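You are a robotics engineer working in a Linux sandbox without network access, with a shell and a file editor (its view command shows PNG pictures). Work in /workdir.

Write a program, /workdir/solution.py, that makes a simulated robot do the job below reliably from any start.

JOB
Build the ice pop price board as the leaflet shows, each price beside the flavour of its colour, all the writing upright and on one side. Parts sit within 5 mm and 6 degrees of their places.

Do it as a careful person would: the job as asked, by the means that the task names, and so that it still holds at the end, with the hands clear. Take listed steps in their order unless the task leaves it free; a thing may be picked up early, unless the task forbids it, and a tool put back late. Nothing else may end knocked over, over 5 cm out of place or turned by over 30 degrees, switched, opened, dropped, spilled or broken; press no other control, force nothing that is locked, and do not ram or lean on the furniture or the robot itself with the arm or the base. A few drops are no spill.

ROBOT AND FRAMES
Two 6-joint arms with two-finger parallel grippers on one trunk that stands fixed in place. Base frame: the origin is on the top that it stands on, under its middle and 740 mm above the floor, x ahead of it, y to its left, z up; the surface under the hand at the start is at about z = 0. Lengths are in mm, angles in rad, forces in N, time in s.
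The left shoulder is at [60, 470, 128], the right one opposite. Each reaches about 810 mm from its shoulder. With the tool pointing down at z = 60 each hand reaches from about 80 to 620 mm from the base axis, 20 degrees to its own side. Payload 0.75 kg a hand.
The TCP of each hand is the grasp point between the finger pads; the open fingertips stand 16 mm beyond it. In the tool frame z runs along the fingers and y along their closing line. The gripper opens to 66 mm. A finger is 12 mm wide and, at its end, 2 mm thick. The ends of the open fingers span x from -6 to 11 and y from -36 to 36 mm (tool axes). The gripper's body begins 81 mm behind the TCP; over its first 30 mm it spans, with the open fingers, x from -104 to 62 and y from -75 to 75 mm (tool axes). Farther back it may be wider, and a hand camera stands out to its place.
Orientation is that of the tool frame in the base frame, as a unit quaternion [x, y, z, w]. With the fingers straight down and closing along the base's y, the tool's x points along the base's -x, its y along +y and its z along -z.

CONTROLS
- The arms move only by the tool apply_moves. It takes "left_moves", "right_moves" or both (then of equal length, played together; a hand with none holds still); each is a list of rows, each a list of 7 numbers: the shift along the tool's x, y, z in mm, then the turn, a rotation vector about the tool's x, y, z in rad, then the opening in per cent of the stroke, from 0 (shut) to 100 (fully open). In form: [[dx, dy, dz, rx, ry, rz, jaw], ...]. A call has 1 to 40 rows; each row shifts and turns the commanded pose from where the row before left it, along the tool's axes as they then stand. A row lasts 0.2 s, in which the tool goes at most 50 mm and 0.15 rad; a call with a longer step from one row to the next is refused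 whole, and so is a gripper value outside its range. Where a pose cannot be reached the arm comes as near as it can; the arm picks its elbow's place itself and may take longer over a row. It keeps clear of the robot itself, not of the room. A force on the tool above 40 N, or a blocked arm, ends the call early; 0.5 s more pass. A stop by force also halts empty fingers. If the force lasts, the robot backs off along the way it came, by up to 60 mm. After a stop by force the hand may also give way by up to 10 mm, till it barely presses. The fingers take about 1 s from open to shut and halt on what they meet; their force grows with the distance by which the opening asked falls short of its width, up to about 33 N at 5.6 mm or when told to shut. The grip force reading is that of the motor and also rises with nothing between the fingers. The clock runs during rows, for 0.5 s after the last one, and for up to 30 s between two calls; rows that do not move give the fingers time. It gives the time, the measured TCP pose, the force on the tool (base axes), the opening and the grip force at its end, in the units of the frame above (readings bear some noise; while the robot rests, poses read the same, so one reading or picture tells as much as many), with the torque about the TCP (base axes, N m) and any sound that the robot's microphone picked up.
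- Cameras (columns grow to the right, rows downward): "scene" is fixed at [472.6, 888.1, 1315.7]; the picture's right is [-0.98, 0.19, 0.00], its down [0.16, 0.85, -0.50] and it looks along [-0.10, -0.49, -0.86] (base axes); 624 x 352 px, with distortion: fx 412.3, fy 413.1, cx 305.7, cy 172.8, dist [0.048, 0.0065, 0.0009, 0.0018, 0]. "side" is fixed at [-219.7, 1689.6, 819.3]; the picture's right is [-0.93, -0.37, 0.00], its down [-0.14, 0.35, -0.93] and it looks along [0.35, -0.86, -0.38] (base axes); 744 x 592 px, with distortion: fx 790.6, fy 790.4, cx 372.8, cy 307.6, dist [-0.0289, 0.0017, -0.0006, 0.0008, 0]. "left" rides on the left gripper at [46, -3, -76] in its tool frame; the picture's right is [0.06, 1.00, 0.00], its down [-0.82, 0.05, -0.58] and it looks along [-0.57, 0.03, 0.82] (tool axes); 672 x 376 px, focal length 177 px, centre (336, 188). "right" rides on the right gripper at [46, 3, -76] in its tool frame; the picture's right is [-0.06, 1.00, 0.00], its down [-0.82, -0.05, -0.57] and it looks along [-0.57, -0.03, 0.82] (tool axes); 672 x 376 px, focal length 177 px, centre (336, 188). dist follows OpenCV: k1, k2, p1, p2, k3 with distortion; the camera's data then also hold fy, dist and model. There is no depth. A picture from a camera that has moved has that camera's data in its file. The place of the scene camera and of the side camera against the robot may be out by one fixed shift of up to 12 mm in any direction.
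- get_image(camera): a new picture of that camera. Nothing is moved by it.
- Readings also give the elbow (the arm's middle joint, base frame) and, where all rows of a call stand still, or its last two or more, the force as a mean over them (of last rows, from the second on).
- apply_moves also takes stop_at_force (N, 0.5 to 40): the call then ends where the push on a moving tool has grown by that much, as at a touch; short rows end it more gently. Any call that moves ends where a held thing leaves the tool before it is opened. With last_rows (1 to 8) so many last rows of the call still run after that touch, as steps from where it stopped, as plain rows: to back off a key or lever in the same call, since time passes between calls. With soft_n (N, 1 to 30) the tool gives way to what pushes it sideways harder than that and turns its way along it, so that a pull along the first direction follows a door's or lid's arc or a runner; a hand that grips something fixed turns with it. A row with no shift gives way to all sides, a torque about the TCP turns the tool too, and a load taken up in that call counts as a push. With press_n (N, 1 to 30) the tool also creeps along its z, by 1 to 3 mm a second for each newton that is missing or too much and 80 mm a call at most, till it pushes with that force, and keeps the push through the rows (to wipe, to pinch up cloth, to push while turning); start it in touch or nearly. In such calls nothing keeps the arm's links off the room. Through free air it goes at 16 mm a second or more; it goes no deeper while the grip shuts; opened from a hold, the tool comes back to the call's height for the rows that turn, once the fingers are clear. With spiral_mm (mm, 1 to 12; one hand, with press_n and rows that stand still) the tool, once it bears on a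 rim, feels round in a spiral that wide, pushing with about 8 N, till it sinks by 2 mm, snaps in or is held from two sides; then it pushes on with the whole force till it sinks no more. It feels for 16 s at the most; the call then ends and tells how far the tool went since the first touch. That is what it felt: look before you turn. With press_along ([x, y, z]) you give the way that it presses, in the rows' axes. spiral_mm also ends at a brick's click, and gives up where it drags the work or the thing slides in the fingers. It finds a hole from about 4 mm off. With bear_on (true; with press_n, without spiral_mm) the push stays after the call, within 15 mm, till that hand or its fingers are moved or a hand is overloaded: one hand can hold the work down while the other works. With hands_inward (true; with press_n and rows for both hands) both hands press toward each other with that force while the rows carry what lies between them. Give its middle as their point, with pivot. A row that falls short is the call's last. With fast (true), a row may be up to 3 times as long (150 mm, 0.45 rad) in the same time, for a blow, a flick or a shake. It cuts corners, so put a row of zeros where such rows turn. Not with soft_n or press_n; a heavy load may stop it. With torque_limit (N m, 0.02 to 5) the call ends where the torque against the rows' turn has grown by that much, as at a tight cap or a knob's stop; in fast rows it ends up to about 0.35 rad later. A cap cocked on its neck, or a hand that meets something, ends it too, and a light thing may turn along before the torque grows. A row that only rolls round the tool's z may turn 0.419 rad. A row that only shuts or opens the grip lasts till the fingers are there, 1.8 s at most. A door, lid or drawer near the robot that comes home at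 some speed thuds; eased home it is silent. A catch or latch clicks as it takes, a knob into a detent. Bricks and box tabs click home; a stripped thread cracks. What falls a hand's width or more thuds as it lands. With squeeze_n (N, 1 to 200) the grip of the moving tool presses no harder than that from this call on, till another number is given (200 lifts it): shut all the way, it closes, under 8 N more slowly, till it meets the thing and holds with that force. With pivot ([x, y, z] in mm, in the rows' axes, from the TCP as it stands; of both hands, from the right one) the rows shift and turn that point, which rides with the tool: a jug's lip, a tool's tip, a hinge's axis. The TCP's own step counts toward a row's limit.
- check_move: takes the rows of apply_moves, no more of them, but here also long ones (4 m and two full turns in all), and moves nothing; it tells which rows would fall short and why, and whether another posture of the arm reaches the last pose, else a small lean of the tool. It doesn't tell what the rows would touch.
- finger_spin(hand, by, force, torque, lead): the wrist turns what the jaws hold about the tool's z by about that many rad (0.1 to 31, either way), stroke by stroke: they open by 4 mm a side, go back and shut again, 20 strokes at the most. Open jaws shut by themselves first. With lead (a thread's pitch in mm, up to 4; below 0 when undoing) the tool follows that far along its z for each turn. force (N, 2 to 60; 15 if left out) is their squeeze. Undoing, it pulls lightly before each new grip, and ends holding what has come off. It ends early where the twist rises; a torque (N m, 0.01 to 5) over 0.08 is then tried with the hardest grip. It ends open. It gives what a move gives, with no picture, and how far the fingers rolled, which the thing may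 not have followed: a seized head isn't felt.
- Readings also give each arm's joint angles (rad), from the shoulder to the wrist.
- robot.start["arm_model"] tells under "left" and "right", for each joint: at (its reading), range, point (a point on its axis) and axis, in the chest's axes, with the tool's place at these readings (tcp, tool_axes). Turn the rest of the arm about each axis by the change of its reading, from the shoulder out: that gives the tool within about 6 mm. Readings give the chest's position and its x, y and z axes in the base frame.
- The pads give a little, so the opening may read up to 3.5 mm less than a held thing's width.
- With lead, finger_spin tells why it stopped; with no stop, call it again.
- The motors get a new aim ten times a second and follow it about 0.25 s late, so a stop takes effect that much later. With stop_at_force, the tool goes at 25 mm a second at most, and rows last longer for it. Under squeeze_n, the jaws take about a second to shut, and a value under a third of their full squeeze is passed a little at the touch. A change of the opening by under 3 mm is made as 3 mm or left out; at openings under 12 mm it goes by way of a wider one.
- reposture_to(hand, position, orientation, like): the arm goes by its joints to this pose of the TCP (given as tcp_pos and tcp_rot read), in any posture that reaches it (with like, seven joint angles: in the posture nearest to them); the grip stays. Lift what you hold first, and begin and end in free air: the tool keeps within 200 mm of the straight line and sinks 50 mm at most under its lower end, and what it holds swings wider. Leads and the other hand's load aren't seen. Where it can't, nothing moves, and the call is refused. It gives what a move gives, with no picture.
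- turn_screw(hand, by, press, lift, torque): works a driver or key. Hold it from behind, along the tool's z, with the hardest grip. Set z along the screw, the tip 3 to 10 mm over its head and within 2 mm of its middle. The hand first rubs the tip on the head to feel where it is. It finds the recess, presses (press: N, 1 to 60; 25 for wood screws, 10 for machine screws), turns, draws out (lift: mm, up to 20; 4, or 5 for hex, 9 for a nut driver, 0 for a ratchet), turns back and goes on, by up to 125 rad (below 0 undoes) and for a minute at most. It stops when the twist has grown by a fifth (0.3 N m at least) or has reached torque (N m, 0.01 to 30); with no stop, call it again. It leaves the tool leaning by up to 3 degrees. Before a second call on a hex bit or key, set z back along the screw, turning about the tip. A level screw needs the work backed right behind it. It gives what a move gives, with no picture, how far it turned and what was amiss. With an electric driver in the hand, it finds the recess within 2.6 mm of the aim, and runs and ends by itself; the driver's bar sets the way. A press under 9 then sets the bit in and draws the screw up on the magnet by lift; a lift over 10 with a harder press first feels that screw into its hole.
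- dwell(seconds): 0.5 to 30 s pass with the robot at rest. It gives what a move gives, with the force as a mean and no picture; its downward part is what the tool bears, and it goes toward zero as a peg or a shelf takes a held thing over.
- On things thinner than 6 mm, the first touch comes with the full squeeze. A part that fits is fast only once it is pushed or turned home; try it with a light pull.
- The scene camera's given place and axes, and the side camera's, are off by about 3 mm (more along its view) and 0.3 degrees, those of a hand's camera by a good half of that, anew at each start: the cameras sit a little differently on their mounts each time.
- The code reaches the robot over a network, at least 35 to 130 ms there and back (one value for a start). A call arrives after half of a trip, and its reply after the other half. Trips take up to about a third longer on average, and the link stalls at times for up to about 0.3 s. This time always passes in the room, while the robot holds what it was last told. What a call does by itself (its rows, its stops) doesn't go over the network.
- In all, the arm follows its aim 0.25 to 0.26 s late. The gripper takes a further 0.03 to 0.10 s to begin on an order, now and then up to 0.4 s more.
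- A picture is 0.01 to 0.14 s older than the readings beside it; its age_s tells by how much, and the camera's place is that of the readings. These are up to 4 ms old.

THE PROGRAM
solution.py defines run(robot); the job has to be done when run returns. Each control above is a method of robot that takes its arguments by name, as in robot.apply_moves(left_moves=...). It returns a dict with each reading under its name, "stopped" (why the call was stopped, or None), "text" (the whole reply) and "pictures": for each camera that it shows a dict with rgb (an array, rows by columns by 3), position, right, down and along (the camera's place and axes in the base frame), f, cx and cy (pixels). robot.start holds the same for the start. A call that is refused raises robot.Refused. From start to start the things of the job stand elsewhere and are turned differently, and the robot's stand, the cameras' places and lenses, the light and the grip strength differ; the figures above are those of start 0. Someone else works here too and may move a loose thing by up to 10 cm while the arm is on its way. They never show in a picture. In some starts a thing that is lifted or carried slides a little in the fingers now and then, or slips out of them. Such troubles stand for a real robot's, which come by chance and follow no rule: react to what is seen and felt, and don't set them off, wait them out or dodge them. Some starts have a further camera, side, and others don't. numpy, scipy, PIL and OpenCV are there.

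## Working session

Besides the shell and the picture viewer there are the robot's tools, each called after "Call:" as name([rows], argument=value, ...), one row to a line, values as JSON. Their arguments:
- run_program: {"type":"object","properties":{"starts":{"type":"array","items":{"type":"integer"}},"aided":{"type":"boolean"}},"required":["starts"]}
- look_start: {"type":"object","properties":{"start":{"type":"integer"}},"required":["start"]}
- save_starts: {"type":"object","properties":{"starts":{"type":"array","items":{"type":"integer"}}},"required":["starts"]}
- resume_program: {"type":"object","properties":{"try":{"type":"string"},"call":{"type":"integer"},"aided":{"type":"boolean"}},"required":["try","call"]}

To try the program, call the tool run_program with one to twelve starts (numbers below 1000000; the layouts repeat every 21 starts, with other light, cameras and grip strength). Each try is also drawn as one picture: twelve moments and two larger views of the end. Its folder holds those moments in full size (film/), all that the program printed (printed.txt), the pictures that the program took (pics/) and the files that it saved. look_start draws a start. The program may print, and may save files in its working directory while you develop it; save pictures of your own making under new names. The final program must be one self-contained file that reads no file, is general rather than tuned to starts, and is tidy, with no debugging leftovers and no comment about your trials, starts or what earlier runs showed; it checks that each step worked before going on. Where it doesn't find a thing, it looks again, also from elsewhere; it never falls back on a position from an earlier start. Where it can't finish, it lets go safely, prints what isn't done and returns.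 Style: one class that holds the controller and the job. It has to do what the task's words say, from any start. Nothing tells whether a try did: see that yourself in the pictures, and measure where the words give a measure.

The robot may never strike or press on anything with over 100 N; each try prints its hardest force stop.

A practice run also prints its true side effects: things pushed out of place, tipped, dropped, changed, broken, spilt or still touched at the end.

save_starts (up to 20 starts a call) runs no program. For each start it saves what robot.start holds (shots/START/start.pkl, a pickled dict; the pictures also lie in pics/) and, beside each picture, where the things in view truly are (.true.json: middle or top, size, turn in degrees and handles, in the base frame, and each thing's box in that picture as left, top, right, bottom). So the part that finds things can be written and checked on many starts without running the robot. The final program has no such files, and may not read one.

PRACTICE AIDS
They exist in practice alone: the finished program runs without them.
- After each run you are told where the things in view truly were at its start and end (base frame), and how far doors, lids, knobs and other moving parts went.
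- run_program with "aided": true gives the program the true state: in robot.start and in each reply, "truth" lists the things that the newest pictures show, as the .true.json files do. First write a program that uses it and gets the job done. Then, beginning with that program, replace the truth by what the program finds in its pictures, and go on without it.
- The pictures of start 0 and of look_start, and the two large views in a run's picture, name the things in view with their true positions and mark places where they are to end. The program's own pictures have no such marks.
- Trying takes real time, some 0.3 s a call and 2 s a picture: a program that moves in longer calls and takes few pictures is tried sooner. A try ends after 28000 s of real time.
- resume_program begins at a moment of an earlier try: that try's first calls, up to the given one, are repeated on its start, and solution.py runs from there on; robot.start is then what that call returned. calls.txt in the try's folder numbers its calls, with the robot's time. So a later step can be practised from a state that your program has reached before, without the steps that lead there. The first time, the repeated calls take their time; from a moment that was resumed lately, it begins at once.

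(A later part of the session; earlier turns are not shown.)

```bash
cd /workdir && sed -n 880,1290p solution.py
```

```text
        unknown = self.unknown()
        unknown = unknown[self.room(hand, goal[None], *unknown[:, None])[1:, 0] > 0]
        obstacles, margins = (self.obstacles(), self.other_arm(hand), unknown), np.array([[22], [22], [34], [22]])
        end_room = self.room(hand, ends, *obstacles)[:, None]
        if end_room[..., 1].min() < 0 or spare(goal) < -0.03:
            return None

        def free(a, b):
            q = np.linspace(a, b, int(effort(b - a) / 25) + 2)
            needed = np.minimum(margins, (end_room - 1 + 0.1 * effort(q[:, None] - ends)).min(2))
            return all((self.room(hand, q[i::3], *obstacles) >= needed[:, i::3]).all() for i in range(min(3, len(q))))

        # Two trees of free ways grow from the ends until they meet; each entry is the way to its last corner.
        trees, way = ([[start]], [[goal]]), [start, goal] if free(start, goal) else None
        for turn in range(0 if way else 1200):
            own, other = trees[turn % 2], trees[1 - turn % 2]
            aim = ends[turn % 2] + self.random.random() ** 2 * (ends[1 - turn % 2] - ends[turn % 2])
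            spread = min(0.6 + turn / 100, 2)
            aim += (self.random.normal(size=6) * (.3, .3, .3, .3, .3, .4) - (0, .5, 0, 0, 0, 0)) * spread
            aim = aim.clip(JOINT_LOW, JOINT_HIGH)
            branch = min(own, key=lambda branch: effort(branch[-1] - aim))
            corner = branch[-1] + (aim - branch[-1]) * min(1, self.random.uniform(40, 400) / effort(aim - branch[-1]))
            if free(branch[-1], corner):
                own.append(branch + [corner])
                nearest = min(other, key=lambda branch: effort(branch[-1] - corner))
                if free(corner, nearest[-1]):
                    way = (own[-1] + nearest[::-1])[::1 - 2 * (turn % 2)]
                    break
        if way is None:
            return None
        for _ in range(12 if len(way) > 2 else 0):
            first, last = sorted(self.random.choice(len(way) - 1, 2, replace=False))
            cut = [way[index] + self.random.random() * (way[index + 1] - way[index]) for index in (first, last)]
            if free(*cut):
                way = way[:first + 1] + cut + way[last + 1:]
        corners, index = [], 0
        while index < len(way) - 1:
            index = next(later for later in range(len(way) - 1, index, -1)
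                         if later == index + 1 or free(way[index], way[later]))
            corners.append(way[index])
        return corners

    def run_route(self, hand, corners):
        path = [self.arms[hand].q]
        for corner in corners:
            start, step = path[-1], corner - path[-1]
            poses = link_poses(hand, np.linspace(start, corner, 9))[2]
            ways = twist(inv(poses[:-1]) @ poses[1:])
            count = int(8 * max(norm(ways[:, :3], axis=1).max() / 42, norm(ways[:, 3:], axis=1).max() / 0.13)) + 2
            speeds = np.minimum(np.minimum(np.arange(count), np.arange(count)[::-1]) + 1, 2)
            path += list(start + np.outer(np.cumsum(speeds) / speeds.sum(), step))
        return self.follow(hand, path[1:])

    def go(self, hand, q):
        """Takes the arm to these joint angles round all obstacles, if there is a way."""
        for _ in range(2):
            corners = self.route(hand, q)
            if corners is None or self.run_route(hand, corners):
                return corners is not None
        return False

    def travel(self, hand, tool, keep_off=ROOM[:0]):
        """Takes the tool to this pose. The other arm makes way if it has to, or if it is near the given solids."""
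        crowded = len(keep_off) and separation(keep_off[None], self.other_arm(hand))[0] < 34
        if crowded or not self.go(hand, self.joints(hand, tool)):
            self.park(OTHER[hand])
            if not self.go(hand, self.joints(hand, tool)):
                raise RuntimeError(f"no free way for the {hand} arm")

    def park(self, hand):
        home = self.joints(hand, stand_pose(hand, *HOME))
        if effort(home - self.arms[hand].q) > 30:
            self.go(hand, home)

    def park_all(self):
        for hand in HANDS + HANDS[:1]:
            self.park(hand)

    # ------------------------------------------------------------ the filter

    def add_thing(self, name, kind, colour):
        size = len(self.covariance)
        self.covariance = block_diag(self.covariance, np.eye(6))
        thing = SimpleNamespace(name=name, kind=kind, colour=colour, slots=size + np.arange(6), pose=None,
                                last_pose=None, guess=None, holder=None, base=None, seat=None, misses=0, faces={},
                                writing=None, oriented=False)
        self.things.append(thing)
        return thing

    def riders(self, thing):
        return [other for other in self.things if other.base is thing]

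    def believe(self, thing, pose, doubt):
        """Starts the estimate of the thing, and of what stands in it, anew at this pose and with this covariance."""
        for rider in self.riders(thing):
            self.believe(rider, pose @ rider.seat, SOCKET_DOUBT)
        thing.pose, thing.misses = pose, 0
        self.covariance[thing.slots] = self.covariance[:, thing.slots] = 0
        self.loosen(thing, doubt)

    def loosen(self, thing, doubt):
        """Allows for a move of the thing, along with what stands in it."""
        group = [thing] + self.riders(thing)
        slots = np.concatenate([member.slots for member in group])
        carry = np.vstack([adjoint(inv(member.pose) @ thing.pose) for member in group])
        self.covariance[np.ix_(slots, slots)] += carry @ doubt @ carry.T

    def dismiss(self, thing):
        for member in [thing] + self.riders(thing):
            member.pose = member.holder = None

    def forget(self, thing):
        """Gives up the thing's place, but keeps in mind where that was."""
        for member in [thing] + self.riders(thing):
            if member.pose is not None:
                member.last_pose = self.pose(member)
        self.dismiss(thing)

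    def snapshot(self):
        return SimpleNamespace(covariance=self.covariance.copy(), poses=[thing.pose for thing in self.things],
                               errors=[(arm.errors.copy(), arm.slop_at) for arm in self.arms.values()])

    def revert(self, snapshot):
        self.covariance = snapshot.covariance.copy()
        for thing, pose in zip(self.things, snapshot.poses):
            thing.pose = pose
        for arm, (errors, slop_at) in zip(self.arms.values(), snapshot.errors):
            arm.errors, arm.slop_at = errors.copy(), slop_at

    def drift(self, hand, q):
        """The farther the arm comes, the less is known of the part of its error that changes."""
        arm = self.arms[hand]
        kept, slop = np.exp(-effort(q - arm.slop_at) / 250), arm.slots[SLOP]
        arm.errors[SLOP] *= kept
        self.covariance[slop] *= kept
        self.covariance[:, slop] *= kept
        self.covariance[slop, slop] += (1 - kept ** 2) * ARM_SIGMA[SLOP] ** 2
        arm.slop_at = q

    def camera(self, view, errors=None):
        errors = self.arms[view.hand].errors if errors is None else errors
        tool = true_links(view.hand, view.q[view.hand], errors)[2]
        return tool @ self.arms[view.hand].mount @ from_twist(errors[..., MOUNT])

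    def expected(self, view, thing):
        """The thing's pose in the camera's frame, and how its twist depends on the filter's state."""
        def relative(errors):
            holder = thing.holder
            carrier = true_links(holder, view.q[holder], errors[holder])[2] if holder else np.eye(4)
            return inv(self.camera(view, errors[view.hand])) @ carrier @ thing.pose

        now = {hand: arm.errors for hand, arm in self.arms.items()}
        pose, slopes = relative(now), np.zeros((6, len(self.covariance)))
        slopes[:, thing.slots] = np.eye(6)
        for hand in {view.hand, thing.holder} - {None}:
            nudged = relative({**now, hand: now[hand] + 1e-5 * np.eye(len(ARM_SIGMA))})
            slopes[:, self.arms[hand].slots] = twist(inv(pose) @ nudged).T / 1e-5
        return pose, slopes

    def scenery(self, view, without=None):
        """All known solids but one thing's, in the camera's frame."""
        solids = [ROBOT_STAND] + [self.body(hand, view.q[hand], view.gap[hand] + 2) for hand in HANDS]
        solids += [moved(self.pose(thing), BULK[thing.kind]) for thing in self.things
                   if thing.pose is not None and thing is not without]
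        return moved(inv(self.camera(view)), np.concatenate(solids))

    def match(self, view, thing, doubt=0):
        """Fits the thing to the view, within what is known of it and some further doubt."""
        self.drift(view.hand, view.q[view.hand])
        view.camera = self.camera(view)
        relative, slopes = self.expected(view, thing)
        prior = slopes @ self.covariance @ slopes.T + MODEL_DOUBT + doubt
        fit = fit_edges(view, relative, thing, prior, self.scenery(view, thing), self.random)
        if fit is None or fit.size < 6:
            return None
        fit.slopes, fit.prior = slopes, prior
        fit.good = fit.support > 0.6 and fit.change @ np.linalg.solve(prior, fit.change) < 30
        return fit

    def accept(self, fit):
        gain = self.covariance @ fit.slopes.T @ inv(fit.prior)
        self.covariance -= gain @ (fit.prior - inv(inv(fit.prior) + fit.information)) @ gain.T
        self.covariance = (self.covariance + self.covariance.T) / 2
        self.correct(gain @ fit.change)

    def correct(self, change):
        for arm in self.arms.values():
            arm.errors += change[arm.slots]
        for thing in self.things:
            if thing.pose is not None:
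                thing.pose = thing.pose @ from_twist(change[thing.slots])

    def absorb(self, views, thing):
        """Updates the filter from each view in which the thing, or what stands in it, shows as expected; gives the
        share of those."""
        good = seen = 0
        for view in views:
            for member in self.riders(thing) + [thing]:
                fit = self.match(view, member)
                if fit:
                    seen += 1
                    if fit.good:
                        good += 1
                        self.accept(fit)
        return good / max(seen, 1)

    # ------------------------------------------------------------ detecting things

    def picture(self, hand):
        picture, arm = self.robot.get_image(camera=hand)["pictures"][hand], self.arms[hand]
        arm.q = joint_angles(hand, read_camera(picture) @ inv(arm.mount))
        table = table_colour(picture["rgb"], arm.tint)
        arm.tint = table / table[1] if arm.tint is None else arm.tint
        return SimpleNamespace(
            hand=hand, q={name: self.arms[name].q for name in HANDS}, gap={name: self.arms[name].gap for name in HANDS},
            image=((picture["rgb"] / 255) ** 2.2).astype(np.float32), colours=colour_bits(picture["rgb"], table),
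            focal=picture["f"], centre=np.array([picture["cx"], picture["cy"]]) - 0.5)

    def agreement(self, views, thing, count=None):
        """The share of the thing's outline that is found in the views, or in the first so many that show it."""
        fits = list(islice(filter(None, (self.match(view, thing) for view in views)), count))
        return sum(fit.support * fit.size for fit in fits) / (sum(fit.size for fit in fits) + 10)

    def seats(self, thing):
        """Poses in the foot and the block into which the thing may have fallen, each with whether it is askew."""
        if not has_fallen(thing):
            return []
        place = self.foot.pose @ self.seat_of(thing)
        seats = [(place, False)]
        if thing.kind == "post" and self.block.pose is not None:
            seats += [(self.block.pose @ frame((x, 0, BLOCK_TOP)), False) for x in BLOCK_SOCKETS]
        for tilt in np.radians((-60, -45, -30, -15, 15, 30, 45, 60)) if thing.kind == "tile" else ():
            askew = frame(turn=tilt * Y) @ frame(-ROW_HEIGHT / 2 * Z)
            seats.append((place @ raised(askew, -moved(askew, SHAPES["tile"])[..., 2].min()), True))
        return [seat for seat in seats if norm((seat[0] - thing.last_pose)[:2, 3]) < 30]

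    def candidates(self, views, thing, area=TABLE_AREA):
        """Poses at which the colours in these views suit a thing whose place isn't known, best first, each with
        whether it is off the table."""
        fallen = has_fallen(thing)
        bare = [other for other in (self.foot, self.block)
                if other.pose is not None and fallen and thing.colour != "brown"]
        bare_solids = np.concatenate([ROOM[:0]] + [moved(other.pose, BULK[other.kind]) for other in bare])
        for view in views:
            self.drift(view.hand, view.q[view.hand])
            view.camera = self.camera(view)
            view.votes = votes(view, thing.colour,
                               *(moved(inv(view.camera), solids) for solids in (self.solids(bare), bare_solids)))
        ways = product(RESTS[thing.kind], (False, True)) if fallen else [(RESTS[thing.kind][0], False)]
        found = [(merit - 0.1 * loose, pose, loose) for rest, loose in ways
                 for merit, pose in likely_poses(views, thing, rest, area, self.obstacles(), self.random, loose)]
        return [entry[1:] for entry in sorted(found, key=lambda entry: -entry[0])]

    def suppose(self, views, thing, pose, loose):
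        """Takes the thing to be about at this pose, and gives the views with the nearest first."""
        tilt = 0.1 if loose else 0.001
        height = 4 if loose else 0.45 if has_fallen(thing) else 0.05
        self.believe(thing, pose, doubt_of((7, 7, height), (tilt, tilt, 0.08), table_axes(pose)))
        return sorted(views, key=lambda view: norm(self.camera(view)[:3, 3] - pose[:3, 3]))

    def guesses(self, views, thing, area=TABLE_AREA):
        """Where the thing may be, the likeliest first: how well its edges bear it out, the pose, and whether that
        is off the table."""
        found, saved, taken = [], self.snapshot(), self.obstacles()[1:]
        for pose, loose in self.seats(thing) + self.candidates(views, thing, area):
            if thing.kind not in GRIPS and thing.last_pose is not None and pose[:3, 0] @ thing.last_pose[:3, 0] < 0:
                pose = pose @ HALF_TURN
            nearest = self.suppose(views, thing, pose, loose)
            if has_fallen(thing):
                self.absorb(nearest[:5], thing)
            score = self.agreement(nearest, thing, 8 if has_fallen(thing) else 5) - 0.06 * loose
            floating = loose and separation(moved(thing.pose, BULK[thing.kind])[None], taken)[0] > 8
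            middle = moved(thing.pose, marks(thing.kind).mean(0, keepdims=True))
            if not floating and depth_outside(taken, middle)[0] > 0:
                found.append((score, thing.pose, loose))
            self.revert(saved)
            if found and found[-1][0] > 0.85:
                break
        return sorted(found, key=lambda guess: -guess[0])

    def detect(self, views, thing, area=TABLE_AREA):
        """Whether the views bear out the likeliest pose of the thing, which is then believed."""
        for score, pose, loose in self.guesses(views, thing, area)[:1]:
            if score > 0.58 and self.absorb(self.suppose(views, thing, pose, loose), thing) > 0.4:
                return True
        self.dismiss(thing)
        return False

    def calibrate(self, views):
        """Finds the foot, and from its edges in all the views the arms' errors."""
        start = best = self.snapshot()
        best_score = 0.5
        for first in views[::2] + views[1::2]:
            self.revert(start)
            for pose, _ in self.candidates([first], self.foot)[:1]:
                self.foot.pose, order = pose, [first] + [views[index] for index in self.random.permutation(len(views))]
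                by_hand = [[view for view in order if view.hand == hand] for hand in (first.hand, OTHER[first.hand])]
                for _ in range(3):
                    self.covariance = start.covariance.copy()
                    pull = np.concatenate([-arm.errors / ARM_SIGMA ** 2 * (np.arange(30) < SLOP.start)
                                           for arm in self.arms.values()])
                    self.believe(self.foot, self.foot.pose, doubt_of((20, 20, 0.05), (0.001, 0.001, 0.08)))
                    self.absorb(by_hand[0] + by_hand[1], self.foot)
                    self.correct(self.covariance[:, :len(pull)] @ pull)
                score = min(self.agreement(some, self.foot) for some in by_hand) - sum(
                    norm(arm.errors / ARM_SIGMA) ** 2 for arm in self.arms.values()) / 1000
                if score > best_score:
                    best, best_score = self.snapshot(), score
            if best_score > 0.86:
                break
        self.revert(best)
        if best is not start:
            self.turn_foot(views)
        return best is not start

    def turn_foot(self, views):
        """Turns the foot's frame so that its middle socket lies where the views show a hole."""
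        spots = moved(self.foot.pose, np.array([(SOCKETS[1], 0, FOOT_TOP), (-SOCKETS[1], 0, FOOT_TOP)]))
        darker = 0
        for view in views:
            points = moved(inv(self.camera(view)), spots)
            if in_picture(view, points).all() and (cast(self.scenery(view), points)[0] > 0.98).all():
                darker += np.diff(np.log(sample(view.image, to_pixels(view, points)[None])[0].sum(1) + 0.01))[0]
        if darker < 0:
            self.believe(self.foot, self.foot.pose @ HALF_TURN, STANDING_DOUBT)
            self.absorb(views, self.foot)

    def turn_post(self, views, post):
        """Turns a fallen post's frame about its axis and, if it lies, end for end, as the views bear out best."""
        start, trials = self.snapshot(), []
        poses = post.pose @ np.array([np.eye(4), QUARTER_TURN, END_FOR_END, END_FOR_END @ QUARTER_TURN])
        for pose in poses[poses[:, 2, 2] > -0.7]:
            self.believe(post, pose, doubt_of((1.5, 1.5, 10), (0.02, 0.02, 0.1)))
            self.absorb(views, post)
            tally = sum(fit.tally for fit in filter(None, (self.match(view, post) for view in views)))
            trials.append((tally, self.snapshot()))
            self.revert(start)
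        self.revert(max(trials, key=lambda trial: trial[0])[1])

    def take_stock(self, views):
        """Seeks all that has not been found yet in these views."""
        if self.foot.pose is None and not self.calibrate(views):
            return
        if self.block.pose is None:
            self.detect(views, self.block)
        if self.leaflet.pose is None:
            self.detect(views, self.leaflet, area=((400, -700), (720, 700)))
        for thing in [self.headboard] + self.slats + self.tiles:
            if thing.pose is None and thing.last_pose is None:
                self.detect(views, thing)

    # ------------------------------------------------------------ looking

    def observe(self, hand):
        """Takes a picture and fits to it what it should show nearby, the surest things first."""
        view = self.picture(hand)
        view.confirmed = {}
        eye = self.camera(view)[:3, 3]
        near = [thing for thing in self.things if thing.pose is not None and thing is not self.leaflet
                and norm(self.pose(thing)[:3, 3] - eye) < (600 if thing is self.foot else 420)]
        for thing in sorted(near, key=lambda thing: self.covariance[thing.slots[:3], thing.slots[:3]].sum()):
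            fit = self.match(view, thing)
            if fit and fit.good:
                self.accept(fit)
                view.confirmed[thing.name], thing.misses = fit, 0
                self.read_faces(view, thing)
            elif fit and fit.size > 15 and fit.support < 0.4:
                thing.misses += 1
        return view

    def read_faces(self, view, thing):
        """Keeps the sharpest picture so far of each face that may bear writing."""
        for side in (-1, 1) if thing.kind in WRITING_FIELD and not thing.holder and not thing.base else ():
            relative = inv(self.camera(view)) @ self.pose(thing)
            face, sharpness = face_picture(view, relative, thing.kind, side, self.scenery(view, thing))
            if sharpness > thing.faces.get(side, (0.3, None))[0]:
                thing.faces[side] = sharpness, face

    def vantages(self, hand, points, subjects, facing, distance, keep_off):
        """Free poses of the tool from which its camera sees these points, best first, each with its merit. The
        subjects hide nothing; facing is the side to look from (one or more directions) or None."""
        arm, count, middle = self.arms[hand], 2500, points.mean(0)
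        heading, lean, roll, right, down, reach = self.random.uniform(
            (-np.pi, -1.2, -0.5, -0.6, -0.6, 0.9), (np.pi, 0.7, 0.5, 0.6, 0.1, 2), (count, 6)).T[..., None]
        cameras = frame(middle, heading * Z) @ DOWN @ frame(turn=lean * Y) @ frame(turn=roll * X) @ arm.mount
        cameras[:, :3, 3] = middle
        cameras = cameras @ frame(-unit(right * X + down * Y + Z) * reach * distance)
        q = self.joints(hand, cameras @ inv(arm.mount))
        keep = (spare(q) > 0.08) & (cameras[:, 2, 3] > 110)
        if not keep.any():
            return []
        cameras, q, reach = cameras[keep], q[keep], reach[keep, 0]
        eyes, seen = cameras[:, :3, 3], moved(inv(cameras), points)
        visible = (abs(seen[..., :2]) < seen[..., 2:] * (1.6, 0.95)).all(2)
        fingers = moved(inv(arm.mount), hand_shape(arm.gap + 2))
        visible &= cast(fingers, seen.reshape(-1, 3))[0].reshape(visible.shape) > 1
        screens = np.concatenate([self.solids(subjects), ROBOT_STAND, self.body(OTHER[hand], self.arms[OTHER[hand]].q)])
        for index, point in enumerate(points):
            visible[:, index] &= cast(screens - point, eyes - point)[0] > 1
        frontal = 1 if facing is None else (unit(eyes - middle) @ np.atleast_2d(facing).T).max(1).clip(0, 0.8) / 0.8
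        merits = visible.mean(1) ** 2 * frontal / reach / (1 + effort(q - arm.q) / 5000)
        best = np.argsort(-merits)[:150]
        obstacles = np.concatenate([self.obstacles(), self.unknown(), self.other_arm(hand), keep_off])
        best = best[(self.room(hand, q[best], obstacles).min(0) > 24) & (merits[best] > 0.08)]
        return [(merits[index], hand, q[index]) for index in best[:4]]

    def face_toward(self, points, subjects=(), facing=None, distance=150, keep_off=ROOM):
        """Takes an empty hand to where its camera sees these points well. Gives that hand, or None."""
        hands = self.free_hands()
        options = [option for hand in hands
                   for option in self.vantages(hand, points, subjects, facing, distance, keep_off)]
```

```bash
cd /workdir && sed -n 1290,1720p solution.py
```

```text
                   for option in self.vantages(hand, points, subjects, facing, distance, keep_off)]
        return next((hand for _, hand, q in sorted(options, key=lambda option: -option[0]) if self.go(hand, q)), None)

    def look_at(self, points, subjects=(), facing=None, distance=150):
        """A view of these points, or None if no camera gets there even with the arms out of each other's way."""
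        hand = self.face_toward(points, subjects, facing, distance)
        if hand is None:
            self.park_all()
            hand = self.face_toward(points, subjects, facing, distance)
        return hand and self.observe(hand)

    def examine(self, thing):
        """Whether a close look, or a second one, shows the thing where it is believed to be. What stands in the foot is
        looked at from the front or the back."""
        for _ in range(2):
            grooved, points = self.is_grooved(thing), moved(self.pose(thing), marks(thing.kind))
            facing = np.outer((-1, 1), self.foot.pose[:3, 1]) if grooved or thing.base is self.foot else None
            view = self.look_at(points, [thing], facing, max(150, 0.7 * norm(np.ptp(points, axis=0))))
            if view and (self.shows_face(view, thing) if grooved else thing.name in view.confirmed):
                return True
        return False

    def shows_face(self, view, thing):
        """Whether the view bears out a slat or tile between its posts, by its edges or by its colour all along
        its foot. A view from above never does, as it doesn't show a tilt."""
        relative = inv(self.camera(view)) @ thing.pose
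        frontal = unit(inv(relative)[:3, 3] - ROW_HEIGHT / 2 * Z)[1]
        length, depth, _ = SHAPES[thing.kind][0].max(0) * (1, np.sign(frontal), 1)
        strip = moved(relative, np.linspace((4 - length, depth, 4), (length - 4, depth, 4), 30))
        filled = in_picture(view, strip) & (sample(shows(view, thing.colour), to_pixels(view, strip)[None])[0] > 0.5)
        return abs(frontal) > 0.4 and (thing.name in view.confirmed
                                       or (thing.base is self.foot and filled.mean() > 0.85))

    # ------------------------------------------------------------ finding things

    def survey_table(self):
        """Looks over the whole table with both hands, and seeks all that has not been found."""
        self.park_all()
        self.survey = []
        for hand in self.free_hands():
            self.set_opening(hand, STROKE)
            for spot in SURVEY:
                tool = frame(self.random.normal(size=3) * (4, 4, 0)) @ stand_pose(hand, *spot)
                if self.go(hand, self.joints(hand, tool)):
                    self.survey.append(self.picture(hand))
            self.park(hand)
        self.take_stock(self.survey)
        if all(thing.pose is not None for thing in (self.foot, self.block, self.leaflet)):
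            self.clutter = CLUTTER

    def blind_spots(self, views):
        """Places on the table, those first that these views show worst."""
        (near, right), (far, left) = TABLE_AREA
        spots = np.mgrid[near + 40:far - 40:60, right + 60:left:60, 20:21].reshape(3, -1).T
        spots = spots[depth_outside(self.obstacles(), spots) > 15]
        cover = norm(spots - 300 * X, axis=1) / 600
        for view in views:
            points = moved(inv(self.camera(view)), spots)
            shown = in_picture(view, points, 25) & (cast(self.scenery(view), points)[0] > 1)
            cover += shown * (300 / norm(points, axis=1)) ** 2
        return spots[np.argsort(cover)]

    def look_round(self, thing):
        """Close pictures from both sides of where the thing is guessed to be."""
        points = moved(thing.guess, marks(thing.kind))
        length = thing.guess[:3, 2 if thing.kind == "post" else 0]
        across, views = unit(np.cross(length + 0.2 * X * abs(length[2]), Z)), []
        for side in (-1, 1):
            hand = self.face_toward(points, (), unit(Z + side * across), max(160, 0.7 * norm(np.ptp(points, axis=0))))
            views += [self.picture(hand)] if hand else []
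        return views

    def recognise(self, views, thing, searched, area=TABLE_AREA):
        """Whether the thing is found in these views, to which close ones are added of its likeliest place that isn't
        among the searched ones yet."""
        for score, thing.guess, _ in self.guesses(views, thing, area) if views else ():
            middle = moved(thing.guess, marks(thing.kind)).mean(0)
            if score > 0.3 and sum(norm(middle - spot) < 40 for spot in searched) < 1 + (score > 0.58):
                break
        else:
            return False
        searched.append(middle)
        views[:0] = self.look_round(thing)
        if self.detect(views, thing, (middle[:2] - 110, middle[:2] + 110)):
            if thing.kind == "post":
                self.turn_post(views[:6], thing)
            if self.examine(thing):
                return True
        self.dismiss(thing)
        return False

    def seek(self, thing):
        """Finds a thing that isn't where it was thought to be: round its last place, then all over the table."""
        self.forget(thing)
        if thing.oriented and -1 in thing.faces:
            thing.writing = max(thing.faces[-1], thing.writing or (0, None), key=lambda face: face[0])
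        thing.base, thing.guess, thing.faces, thing.oriented, views, searched = None, None, {}, False, [], []
        for hand in self.free_hands():
            self.set_opening(hand, STROKE)
        if thing.last_pose is not None:
            middle = moved(thing.last_pose, marks(thing.kind)).mean(0) * (1, 1, 0) + 20 * Z
            for size, sides in ((80, (X, Y, -X, -Y)), (150, (X + Y, Y - X, -X - Y, X - Y))):
                patch = middle + solid(size, size, (0, 0))[:4]
                views += filter(None, [self.look_at(patch, (), unit(side + 1.5 * Z), 160 + size) for side in sides])
                if self.recognise(views, thing, searched, (middle[:2] - size - 140, middle[:2] + size + 140)):
                    return
            self.survey_table()
        views += self.survey
        blind = np.full((1, 3), np.inf)
        for _ in range(6):
            if self.recognise(views, thing, searched):
                return
            for _ in range(2):
                spots = self.blind_spots(views)
                spot = spots[(norm(spots[:, None] - blind, axis=2).min(1) > 100).argmax()]
                blind = np.vstack([blind, spot])
                views += filter(None, [self.look_at(spot + solid(40, 40, (0, 0))[:4], distance=240)])
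        raise RuntimeError(f"the {thing.name} is nowhere to be seen")

    def locate(self, thing):
        """Makes sure of where the thing is."""
        if thing.pose is not None:
            self.loosen(thing, doubt_of((1.5, 1.5, 0), (0, 0, 0.015), table_axes(thing.pose)))
            if self.examine(thing):
                return
        if thing.base is not None:
            self.locate(thing.base)
            if thing.pose is not None and self.examine(thing):
                return
        self.seek(thing)

    def turn_frame(self, thing, turn):
        """Renames the thing's axes by a half turn that leaves its shape as it is."""
        carry = adjoint(inv(turn))
        thing.pose = thing.pose @ turn
        self.covariance[thing.slots] = carry @ self.covariance[thing.slots]
        self.covariance[:, thing.slots] = self.covariance[:, thing.slots] @ carry.T
        step = int(turn[2, 2])
        thing.faces = {side * int(turn[1, 1]): (sharpness, face[::step, ::step])
                       for side, (sharpness, face) in thing.faces.items()}

    def inks(self, thing):
        """For each side (-1 or 1 along y) how much it shows of writing; a middling value if it hasn't been seen."""
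        return {side: ink(thing.faces[side][1]) if side in thing.faces else 0.04 for side in (-1, 1)}

    def is_oriented(self, thing):
        return thing.oriented or thing.kind not in WRITING_FIELD

    def orient(self, thing):
        """Looks at the faces until it is clear which one bears the writing, and makes that the front. A thing that may
        have tumbled is oriented only once its writing has been compared with how it looked at first."""
        def sharp():
            return [side for side, (sharpness, _) in thing.faces.items() if sharpness > 0.45]

        pose = self.pose(thing)
        length, _, low, high = WRITING_FIELD[thing.kind]
        field = moved(pose, solid(length, 0, (low, high)))
        for _ in range(4):
            inks = self.inks(thing)
            if len(sharp()) == 2 or any(inks[side] > 0.1 for side in sharp()):
                break
            sides = [side for side in (-1, 1) if side not in sharp() and side * pose[2, 1] > -0.6]
            sides = [side for side in sides if inks[side] > 0.045] or sides
            hidden = sides and not self.look_at(field, [thing], np.outer(sides, pose[:3, 1]))
            if hidden and -sides[0] not in sharp() + sides:
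                self.look_at(field, [thing], -sides[0] * pose[:3, 1])
        inks = self.inks(thing)
        if inks[1] > inks[-1]:
            self.turn_frame(thing, HALF_TURN)
        lying = thing.kind != "headboard" and abs(pose[2, 2]) < 0.5 and has_fallen(thing)
        if lying and not thing.oriented and thing.pose[:3, 0] @ thing.last_pose[:3, 0] < 0:
            self.turn_frame(thing, UPSIDE_DOWN)
        if thing.writing is None or thing.kind == "headboard":
            thing.oriented = max(inks.values()) > 1.6 * min(inks.values())
        elif -1 in sharp() and max(inks.values()) > 0.045:
            sharpness, face = thing.faces[-1]
            upright, inverted = (likeness(face[::step, ::step], thing.writing[1]) for step in (1, -1))
            thing.oriented = sharpness > 0.8 or (abs(upright - inverted) > 0.12 and max(upright, inverted) > 0.5)
            if inverted > upright + 0.05 * thing.pose[2, 2]:
                self.turn_frame(thing, UPSIDE_DOWN)

    # ------------------------------------------------------------ planning grasps

    def strain(self, hand, tools, costs, heights, obstacles=None, openings=0, ways=None):
        """Adds to the costs how hard it is to come to each tool pose from these heights above it, or along these ways;
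        infinite where it can't be done. What is like an attempt that has failed costs more."""
        costs = costs + np.zeros(len(tools))
        some = np.nonzero(np.isfinite(costs))[0]
        if not len(some):
            return costs
        for failed in [tool for other, tool in filter(None, self.failures) if other == hand]:
            costs += 8 * np.exp(-norm(twist(inv(failed) @ tools) / (80, 80, 80, 0.5, 0.5, 0.5), axis=1) ** 2)
        ways = upward(tools) if ways is None else ways
        q = self.joints(hand, frame(np.multiply.outer(heights, ways[some])) @ tools[some])
        least = spare(q).min(0)
        costs[some] += np.where(least > 0.04, np.maximum(0.35 - least, 0) * 8, np.inf)
        openings = (openings + np.zeros(len(tools)))[some]
        for opening in set(openings) if obstacles is not None else ():
            near = np.isfinite(costs[some]) & (openings == opening)
            if near.any():
                rooms = self.room(hand, q[:, near].reshape(-1, 6), obstacles, gap=opening)
                own, room = rooms.reshape(2, len(heights), -1).min(1)
                tight = np.maximum(8 - room, 0) * 0.4 + np.maximum(30 - own, 0) * 0.2
                costs[some[near]] += np.where(np.minimum(own, room) > 2.5, tight, np.inf)
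        return costs

    def holds(self, hand, thing, without=()):
        """The grasps in which this hand has the thing or can take it."""
        if thing.holder:
            held = np.array([self.arms[thing.holder].grasp], GRASP).view(np.recarray)
            held.tool = inv(thing.pose)
            return priced(held, [0 if hand == thing.holder else np.inf])
        options = grasps(thing.kind, bool(self.failures))
        tools = thing.pose @ options.taking
        sound = (abs(tools[:, 2, 1]) < 0.8) & ((options.lean == 0) | (thing.pose[2, 3] < 60))
        return priced(options, self.strain(hand, tools, np.where(sound, options.cost, np.inf), (0, 15, 35, APPROACH),
                                           self.obstacles(without), options.opening))

    def place_strain(self, hand, thing, options):
        """The costs of the grasps with that of putting the thing in its place, for each way round that it fits."""
        (release, entry), rows = self.levels(thing), []
        room = self.obstacles([thing]), options.width + 9
        for turn in (np.eye(4), HALF_TURN)[:1 + (thing.kind == "post")]:
            tools = self.goal(thing) @ turn @ options.tool
            costs = np.where(from_above(options), options.cost, np.inf)
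            costs = self.strain(hand, tools, costs, (release, (release + entry) / 2, entry, entry + 25), *room)
            for depth in (20, 40) if release else ():
                costs += np.isinf(self.strain(hand, tools, costs, [max(0, release - depth)], *room))
            rows.append(costs)
        return np.array(rows)

    def plan_direct(self, thing, holds):
        """A plan is a cost, the hand and grasp to take the thing with, and what is then done with it on the way to its
        place: here nothing."""
        plans = [NO_PLAN]
        for hand, options in holds.items():
            options = priced(options, self.place_strain(hand, thing, options).min(0))
            plans += [(grasp.cost + 25 * hangs_by_tips(thing), hand, grasp, None) for grasp in options[:1]]
        return cheapest(plans)

    def free_spots(self, thing, rest):
        """Poses in which the thing rests in this way on a free part of the table, with room to look at writing that
        hasn't been read."""
        shape = BULK[thing.kind]
        if not self.is_oriented(thing):
            shape = np.concatenate([shape, [solid(10, (-70, 0), (0, ROW_HEIGHT))]])
        spots = self.random.uniform((40, -450, 0, 0, 0, -np.pi), (560, 450, 0, 0, 0, np.pi), (4000, 6))
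        poses = from_twist(spots) @ rest
        return poses[separation(moved(poses, shape), self.obstacles([thing])[1:]) > 22][:500]

    def plan_relay(self, thing, holds, finals):
        """The plan in which the thing is stood on the table, to be taken anew in one of the final grasps."""
        def best(entries, poses, obstacles=None):
            costs = np.array([self.strain(hand, poses @ grasp.tool, grasp.cost, (0, 30, APPROACH), obstacles,
                                          grasp.width + 16)
                              for hand, grasp in entries])
            return costs.min(0), costs.argmin(0)

        first = [(hand, grasp) for hand, options in holds.items() for grasp in options[from_above(options)][:20]]
        second = [(hand, grasp) for hand, options in finals.items() for grasp in options[:20]]
        if not first or not second or thing.kind == "post":
            return NO_PLAN
        obstacles, poses = self.obstacles([thing]), self.free_spots(thing, np.eye(4))
        if not len(poses):
            return NO_PLAN
        poses = poses[np.argsort(best(first, poses)[0] + best(second, poses)[0])[:40]]
        (setting, chosen), (taking, _) = (best(leg, poses, obstacles) for leg in (first, second))
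        index = (setting + taking).argmin()
        return setting[index] + taking[index] + 5, *first[chosen[index]], partial(self.set_down, thing, poses[index])

    def plan_handover(self, thing, holds, finals):
        """The plan in which the other hand takes the thing over in the air, if it can in one of the final grasps."""
        def swept(tools, gap):
            """The solids of a hand at each of these poses and on its way back from it."""
            return moved(tools, np.concatenate([hand_shape(gap) - back * Z for back in (0, 30)]))

        plans, obstacles = [NO_PLAN], np.concatenate([self.obstacles([thing]), self.unknown()])
        for giver, taker in OTHER.items():
            first = holds[giver] if thing.holder else holds[giver][holds[giver].opening > holds[giver].width + 10][:100]
            others, count = takeovers(thing.kind), 5000 // max(len(first), 1)
            second = np.concatenate([finals[taker][:count], priced(others, others.cost + 12)[:count]]).view(np.recarray)
            takers = swept(second.tool, second.opening.max())
            second.cost += np.where(separation(takers, BULK[thing.kind]) > 4, 0, np.inf)
            room = np.reshape([separation(takers, swept(grasp.tool, grasp.width + 10), 16.0) for grasp in first],
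                              (-1, len(second)))
            pairs = first.cost[:, None] + second.cost + np.where(room > 5, (16 - room) * 0.5, np.inf)
            tools = frame(self.random.uniform((120, -250, 130), (450, 250, 350), (8000, 3)),
                          self.random.uniform(-3, 3, (8000, 1)) * Z)
            tools = tools @ DOWN @ frame(turn=self.random.normal(size=(8000, 3)) * (0.7, 0.7, 0))
            tools = tools[spare(self.joints(giver, tools)) > 0.2]
            for index in np.argsort(pairs, None)[:min(40, np.isfinite(pairs).sum())]:
                held, grasp = first[index // len(second)], second[index % len(second)]
                poses, costs = tools @ inv(held.tool), pairs.flat[index] + tools[:, 2, 3] / 200
                ends = {giver: tools, taker: poses @ grasp.tool}
                for room in (None, obstacles):
                    for hand, end in ends.items():
                        costs = self.strain(hand, end, costs, (0, HANDOVER_WAY), room, STROKE, -end[:, :3, 2])
                    costs[np.argsort(costs)[60:]] = np.inf
                for best in np.argsort(costs)[:np.isfinite(costs).sum()]:
                    arms = [self.body(hand, self.joints(hand, end[best])) for hand, end in ends.items()]
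                    clearances = [separation(arms[0][None, :4], arms[1]), separation(arms[1][None, :4], arms[0]),
                                  separation(moved(poses[best], BULK[thing.kind])[None], obstacles)]
                    if min(clearances) > 30:
                        plans.append((costs[best] + 10, giver, held,
                                      partial(self.hand_over, thing, grasp, poses[best])))
                        break
        return cheapest(plans)

    def plan(self, thing):
        """The best plan for the thing. One whose writing is in doubt is first stood on the table to be looked at."""
        holds, oriented = {hand: self.holds(hand, thing) for hand in HANDS}, self.is_oriented(thing)
        plan = self.plan_direct(thing, holds) if oriented else NO_PLAN
        if plan[0] > 8:
            options = takeovers(thing.kind)
            finals = {hand: priced(options, self.place_strain(hand, thing, options).min(0)) for hand in HANDS}
            plan = cheapest([plan, self.plan_relay(thing, holds, finals)])
            if plan[0] > (20 if oriented else 99):
                plan = cheapest([plan, self.plan_handover(thing, holds, finals)])
        return plan

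    # ------------------------------------------------------------ taking and setting down

    def check_loads(self, stopped):
        for hand, arm in self.arms.items():
            if arm.load and (arm.gap < arm.grasp.width - 4.5 or ("left the tool" in stopped and hand in stopped)):
                thing, arm.load = arm.load, None
                self.forget(thing)
                raise RuntimeError(f"the {thing.name} has slipped out of the {hand} hand")

    def tool_for(self, thing, pose):
        """The pose of the tool that puts the held thing at this pose."""
        return pose @ inv(thing.pose)

    def rise(self, hand, height, way=Z):
        """Moves the tool straight up, or along the given way, as far as the arm reaches."""
        tools = frame(np.outer(np.linspace(0, height, 11), way)) @ self.tool(hand)
        reached = np.cumprod(spare(self.joints(hand, tools)) > -0.06).sum()
        self.glide(hand, tools[max(0, reached - 1)], free=False)

    def close_on(self, hand, thing, grasp):
        """Shuts the fingers on the thing and makes it this hand's load."""
        arm, miss = self.arms[hand], twist(inv(self.pose(thing) @ grasp.taking) @ self.tool(hand))
        self.set_opening(hand, 0)
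        if not grasp.width - 4 < arm.gap < grasp.width + 3:
            thing.misses += 1
            self.set_opening(hand, max(grasp.opening, min(arm.gap + 8, STROKE)))
            raise RuntimeError(f"the fingers didn't close on the {thing.name} as they should")
        if thing.holder:
            self.arms[thing.holder].load = None
        thing.holder, thing.base, arm.load, arm.grasp = hand, None, thing, grasp

        # The fingers centre the thing and line it up with their pads.
        hold = grasp.tool @ from_twist(miss * (1, 0, 1, 0, 1, 0))
        self.believe(thing, inv(hold), doubt_of((1.5, 0.3, 1.5), (0.008, 0.03, 0.008), hold))

    def pick(self, hand, thing, grasp):
        def tool(height):
            return frame(height * way) @ thing.pose @ grasp.taking

        way = upward(thing.pose @ grasp.taking)
        self.attempt = hand, tool(0)
        self.set_opening(hand, grasp.opening)
        self.travel(hand, tool(APPROACH), keep_off=self.body(hand, self.joints(hand, tool(0))))
        self.loosen(thing, doubt_of((1, 1, 0), (0, 0, 0.01), table_axes(thing.pose)))
        if thing.name not in self.observe(hand).confirmed:
            thing.misses += 1
            raise RuntimeError(f"the {thing.name} doesn't show where it was")
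        if not self.failures and any(norm(other.pose[:3, 3] - tool(0)[:3, 3]) < 200 for other in self.strays()):
            raise RuntimeError(f"something near the {thing.name} doesn't show where it was")
        self.glide(hand, tool(34))
        if self.settle(hand, tool(34), 1.8, 3) > 6:
            raise RuntimeError(f"the {hand} hand doesn't get to the {thing.name}")
        if not self.glide(hand, tool(0), free=False) and self.miss(hand, tool(0)) > 5:
            raise RuntimeError(f"the {hand} hand doesn't reach the {thing.name} in this way")
        if self.miss(hand, tool(0)) > 12 or self.settle(hand, tool(0), 2.5, 1, free=False) > 7:
            thing.misses += 1
            raise RuntimeError(f"something keeps the {hand} hand off the {thing.name}")
        self.close_on(hand, thing, grasp)
        self.rise(hand, LIFT, way)

    def check_grip(self, thing, observer=None):
        """Measures how the thing lies in the fingers, in which it may have slid."""
        hands = [hand for hand in (observer, thing.holder) if hand]
        for doubt in (1, 3, 8):
            self.loosen(thing, doubt_of(np.array([1.5, 0.05, 1.5]) * doubt, np.array([0.002, 0.03, 0.002]) * doubt,
                                        inv(thing.pose)))
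            thing.misses = 0
            if any([thing.name in self.observe(hand).confirmed for hand in hands]) and not thing.misses:
                return
        if thing.misses >= len(hands):
            raise RuntimeError(f"the {thing.name} doesn't show in the hand as it should")

    def let_go(self, thing, pose, doubt):
        """Opens the hand and lifts it off the thing, which is then expected at this pose."""
        hand, arm = thing.holder, self.arms[thing.holder]
        thing.holder = arm.load = None
        self.believe(thing, pose, doubt)
        self.set_opening(hand, arm.grasp.width + 14)
        self.rise(hand, max(60, (FOOT_TOP + PIN_TOP + 45 - self.tool(hand)[2, 3]) * (thing.base is not None)))

    def set_down(self, thing, pose):
        hand, tool = thing.holder, self.tool_for(thing, pose)
        self.attempt = hand, tool
        self.travel(hand, raised(tool, APPROACH), keep_off=self.body(hand, self.joints(hand, tool)))
        self.check_grip(thing)
        tool = self.tool_for(thing, pose)
        self.glide(hand, raised(tool, 8))
        self.settle(hand, raised(tool, 8), 2, 2)
        self.glide(hand, raised(tool, -1), free=False)
        self.let_go(thing, pose, STANDING_DOUBT)
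        self.locate(thing)

    def hand_over(self, thing, grasp, pose):
        """Holds the thing at this pose, where the other hand takes it in the given grasp."""
        def tool(back):
            return self.pose(thing) @ grasp.tool @ frame(-back * Z)

        giver, taker = thing.holder, OTHER[thing.holder]
        self.attempt = taker, pose @ grasp.tool
        self.set_opening(taker, grasp.opening)
        offering = self.tool_for(thing, pose)
        self.travel(giver, offering, keep_off=self.body(giver, self.joints(giver, offering)))
        if not self.go(taker, self.joints(taker, tool(HANDOVER_WAY))):
            raise RuntimeError(f"no free way for the {taker} arm")
        self.check_grip(thing, taker)
        self.glide(taker, tool(35))
        self.check_grip(thing, taker)
        if self.settle(taker, tool(30), 1.5, 4) > 5:
            raise RuntimeError(f"the {taker} hand doesn't get to the {thing.name}")
        self.glide(taker, tool(0), free=False)
        self.settle(taker, tool(0), 2, 2, free=False)
```

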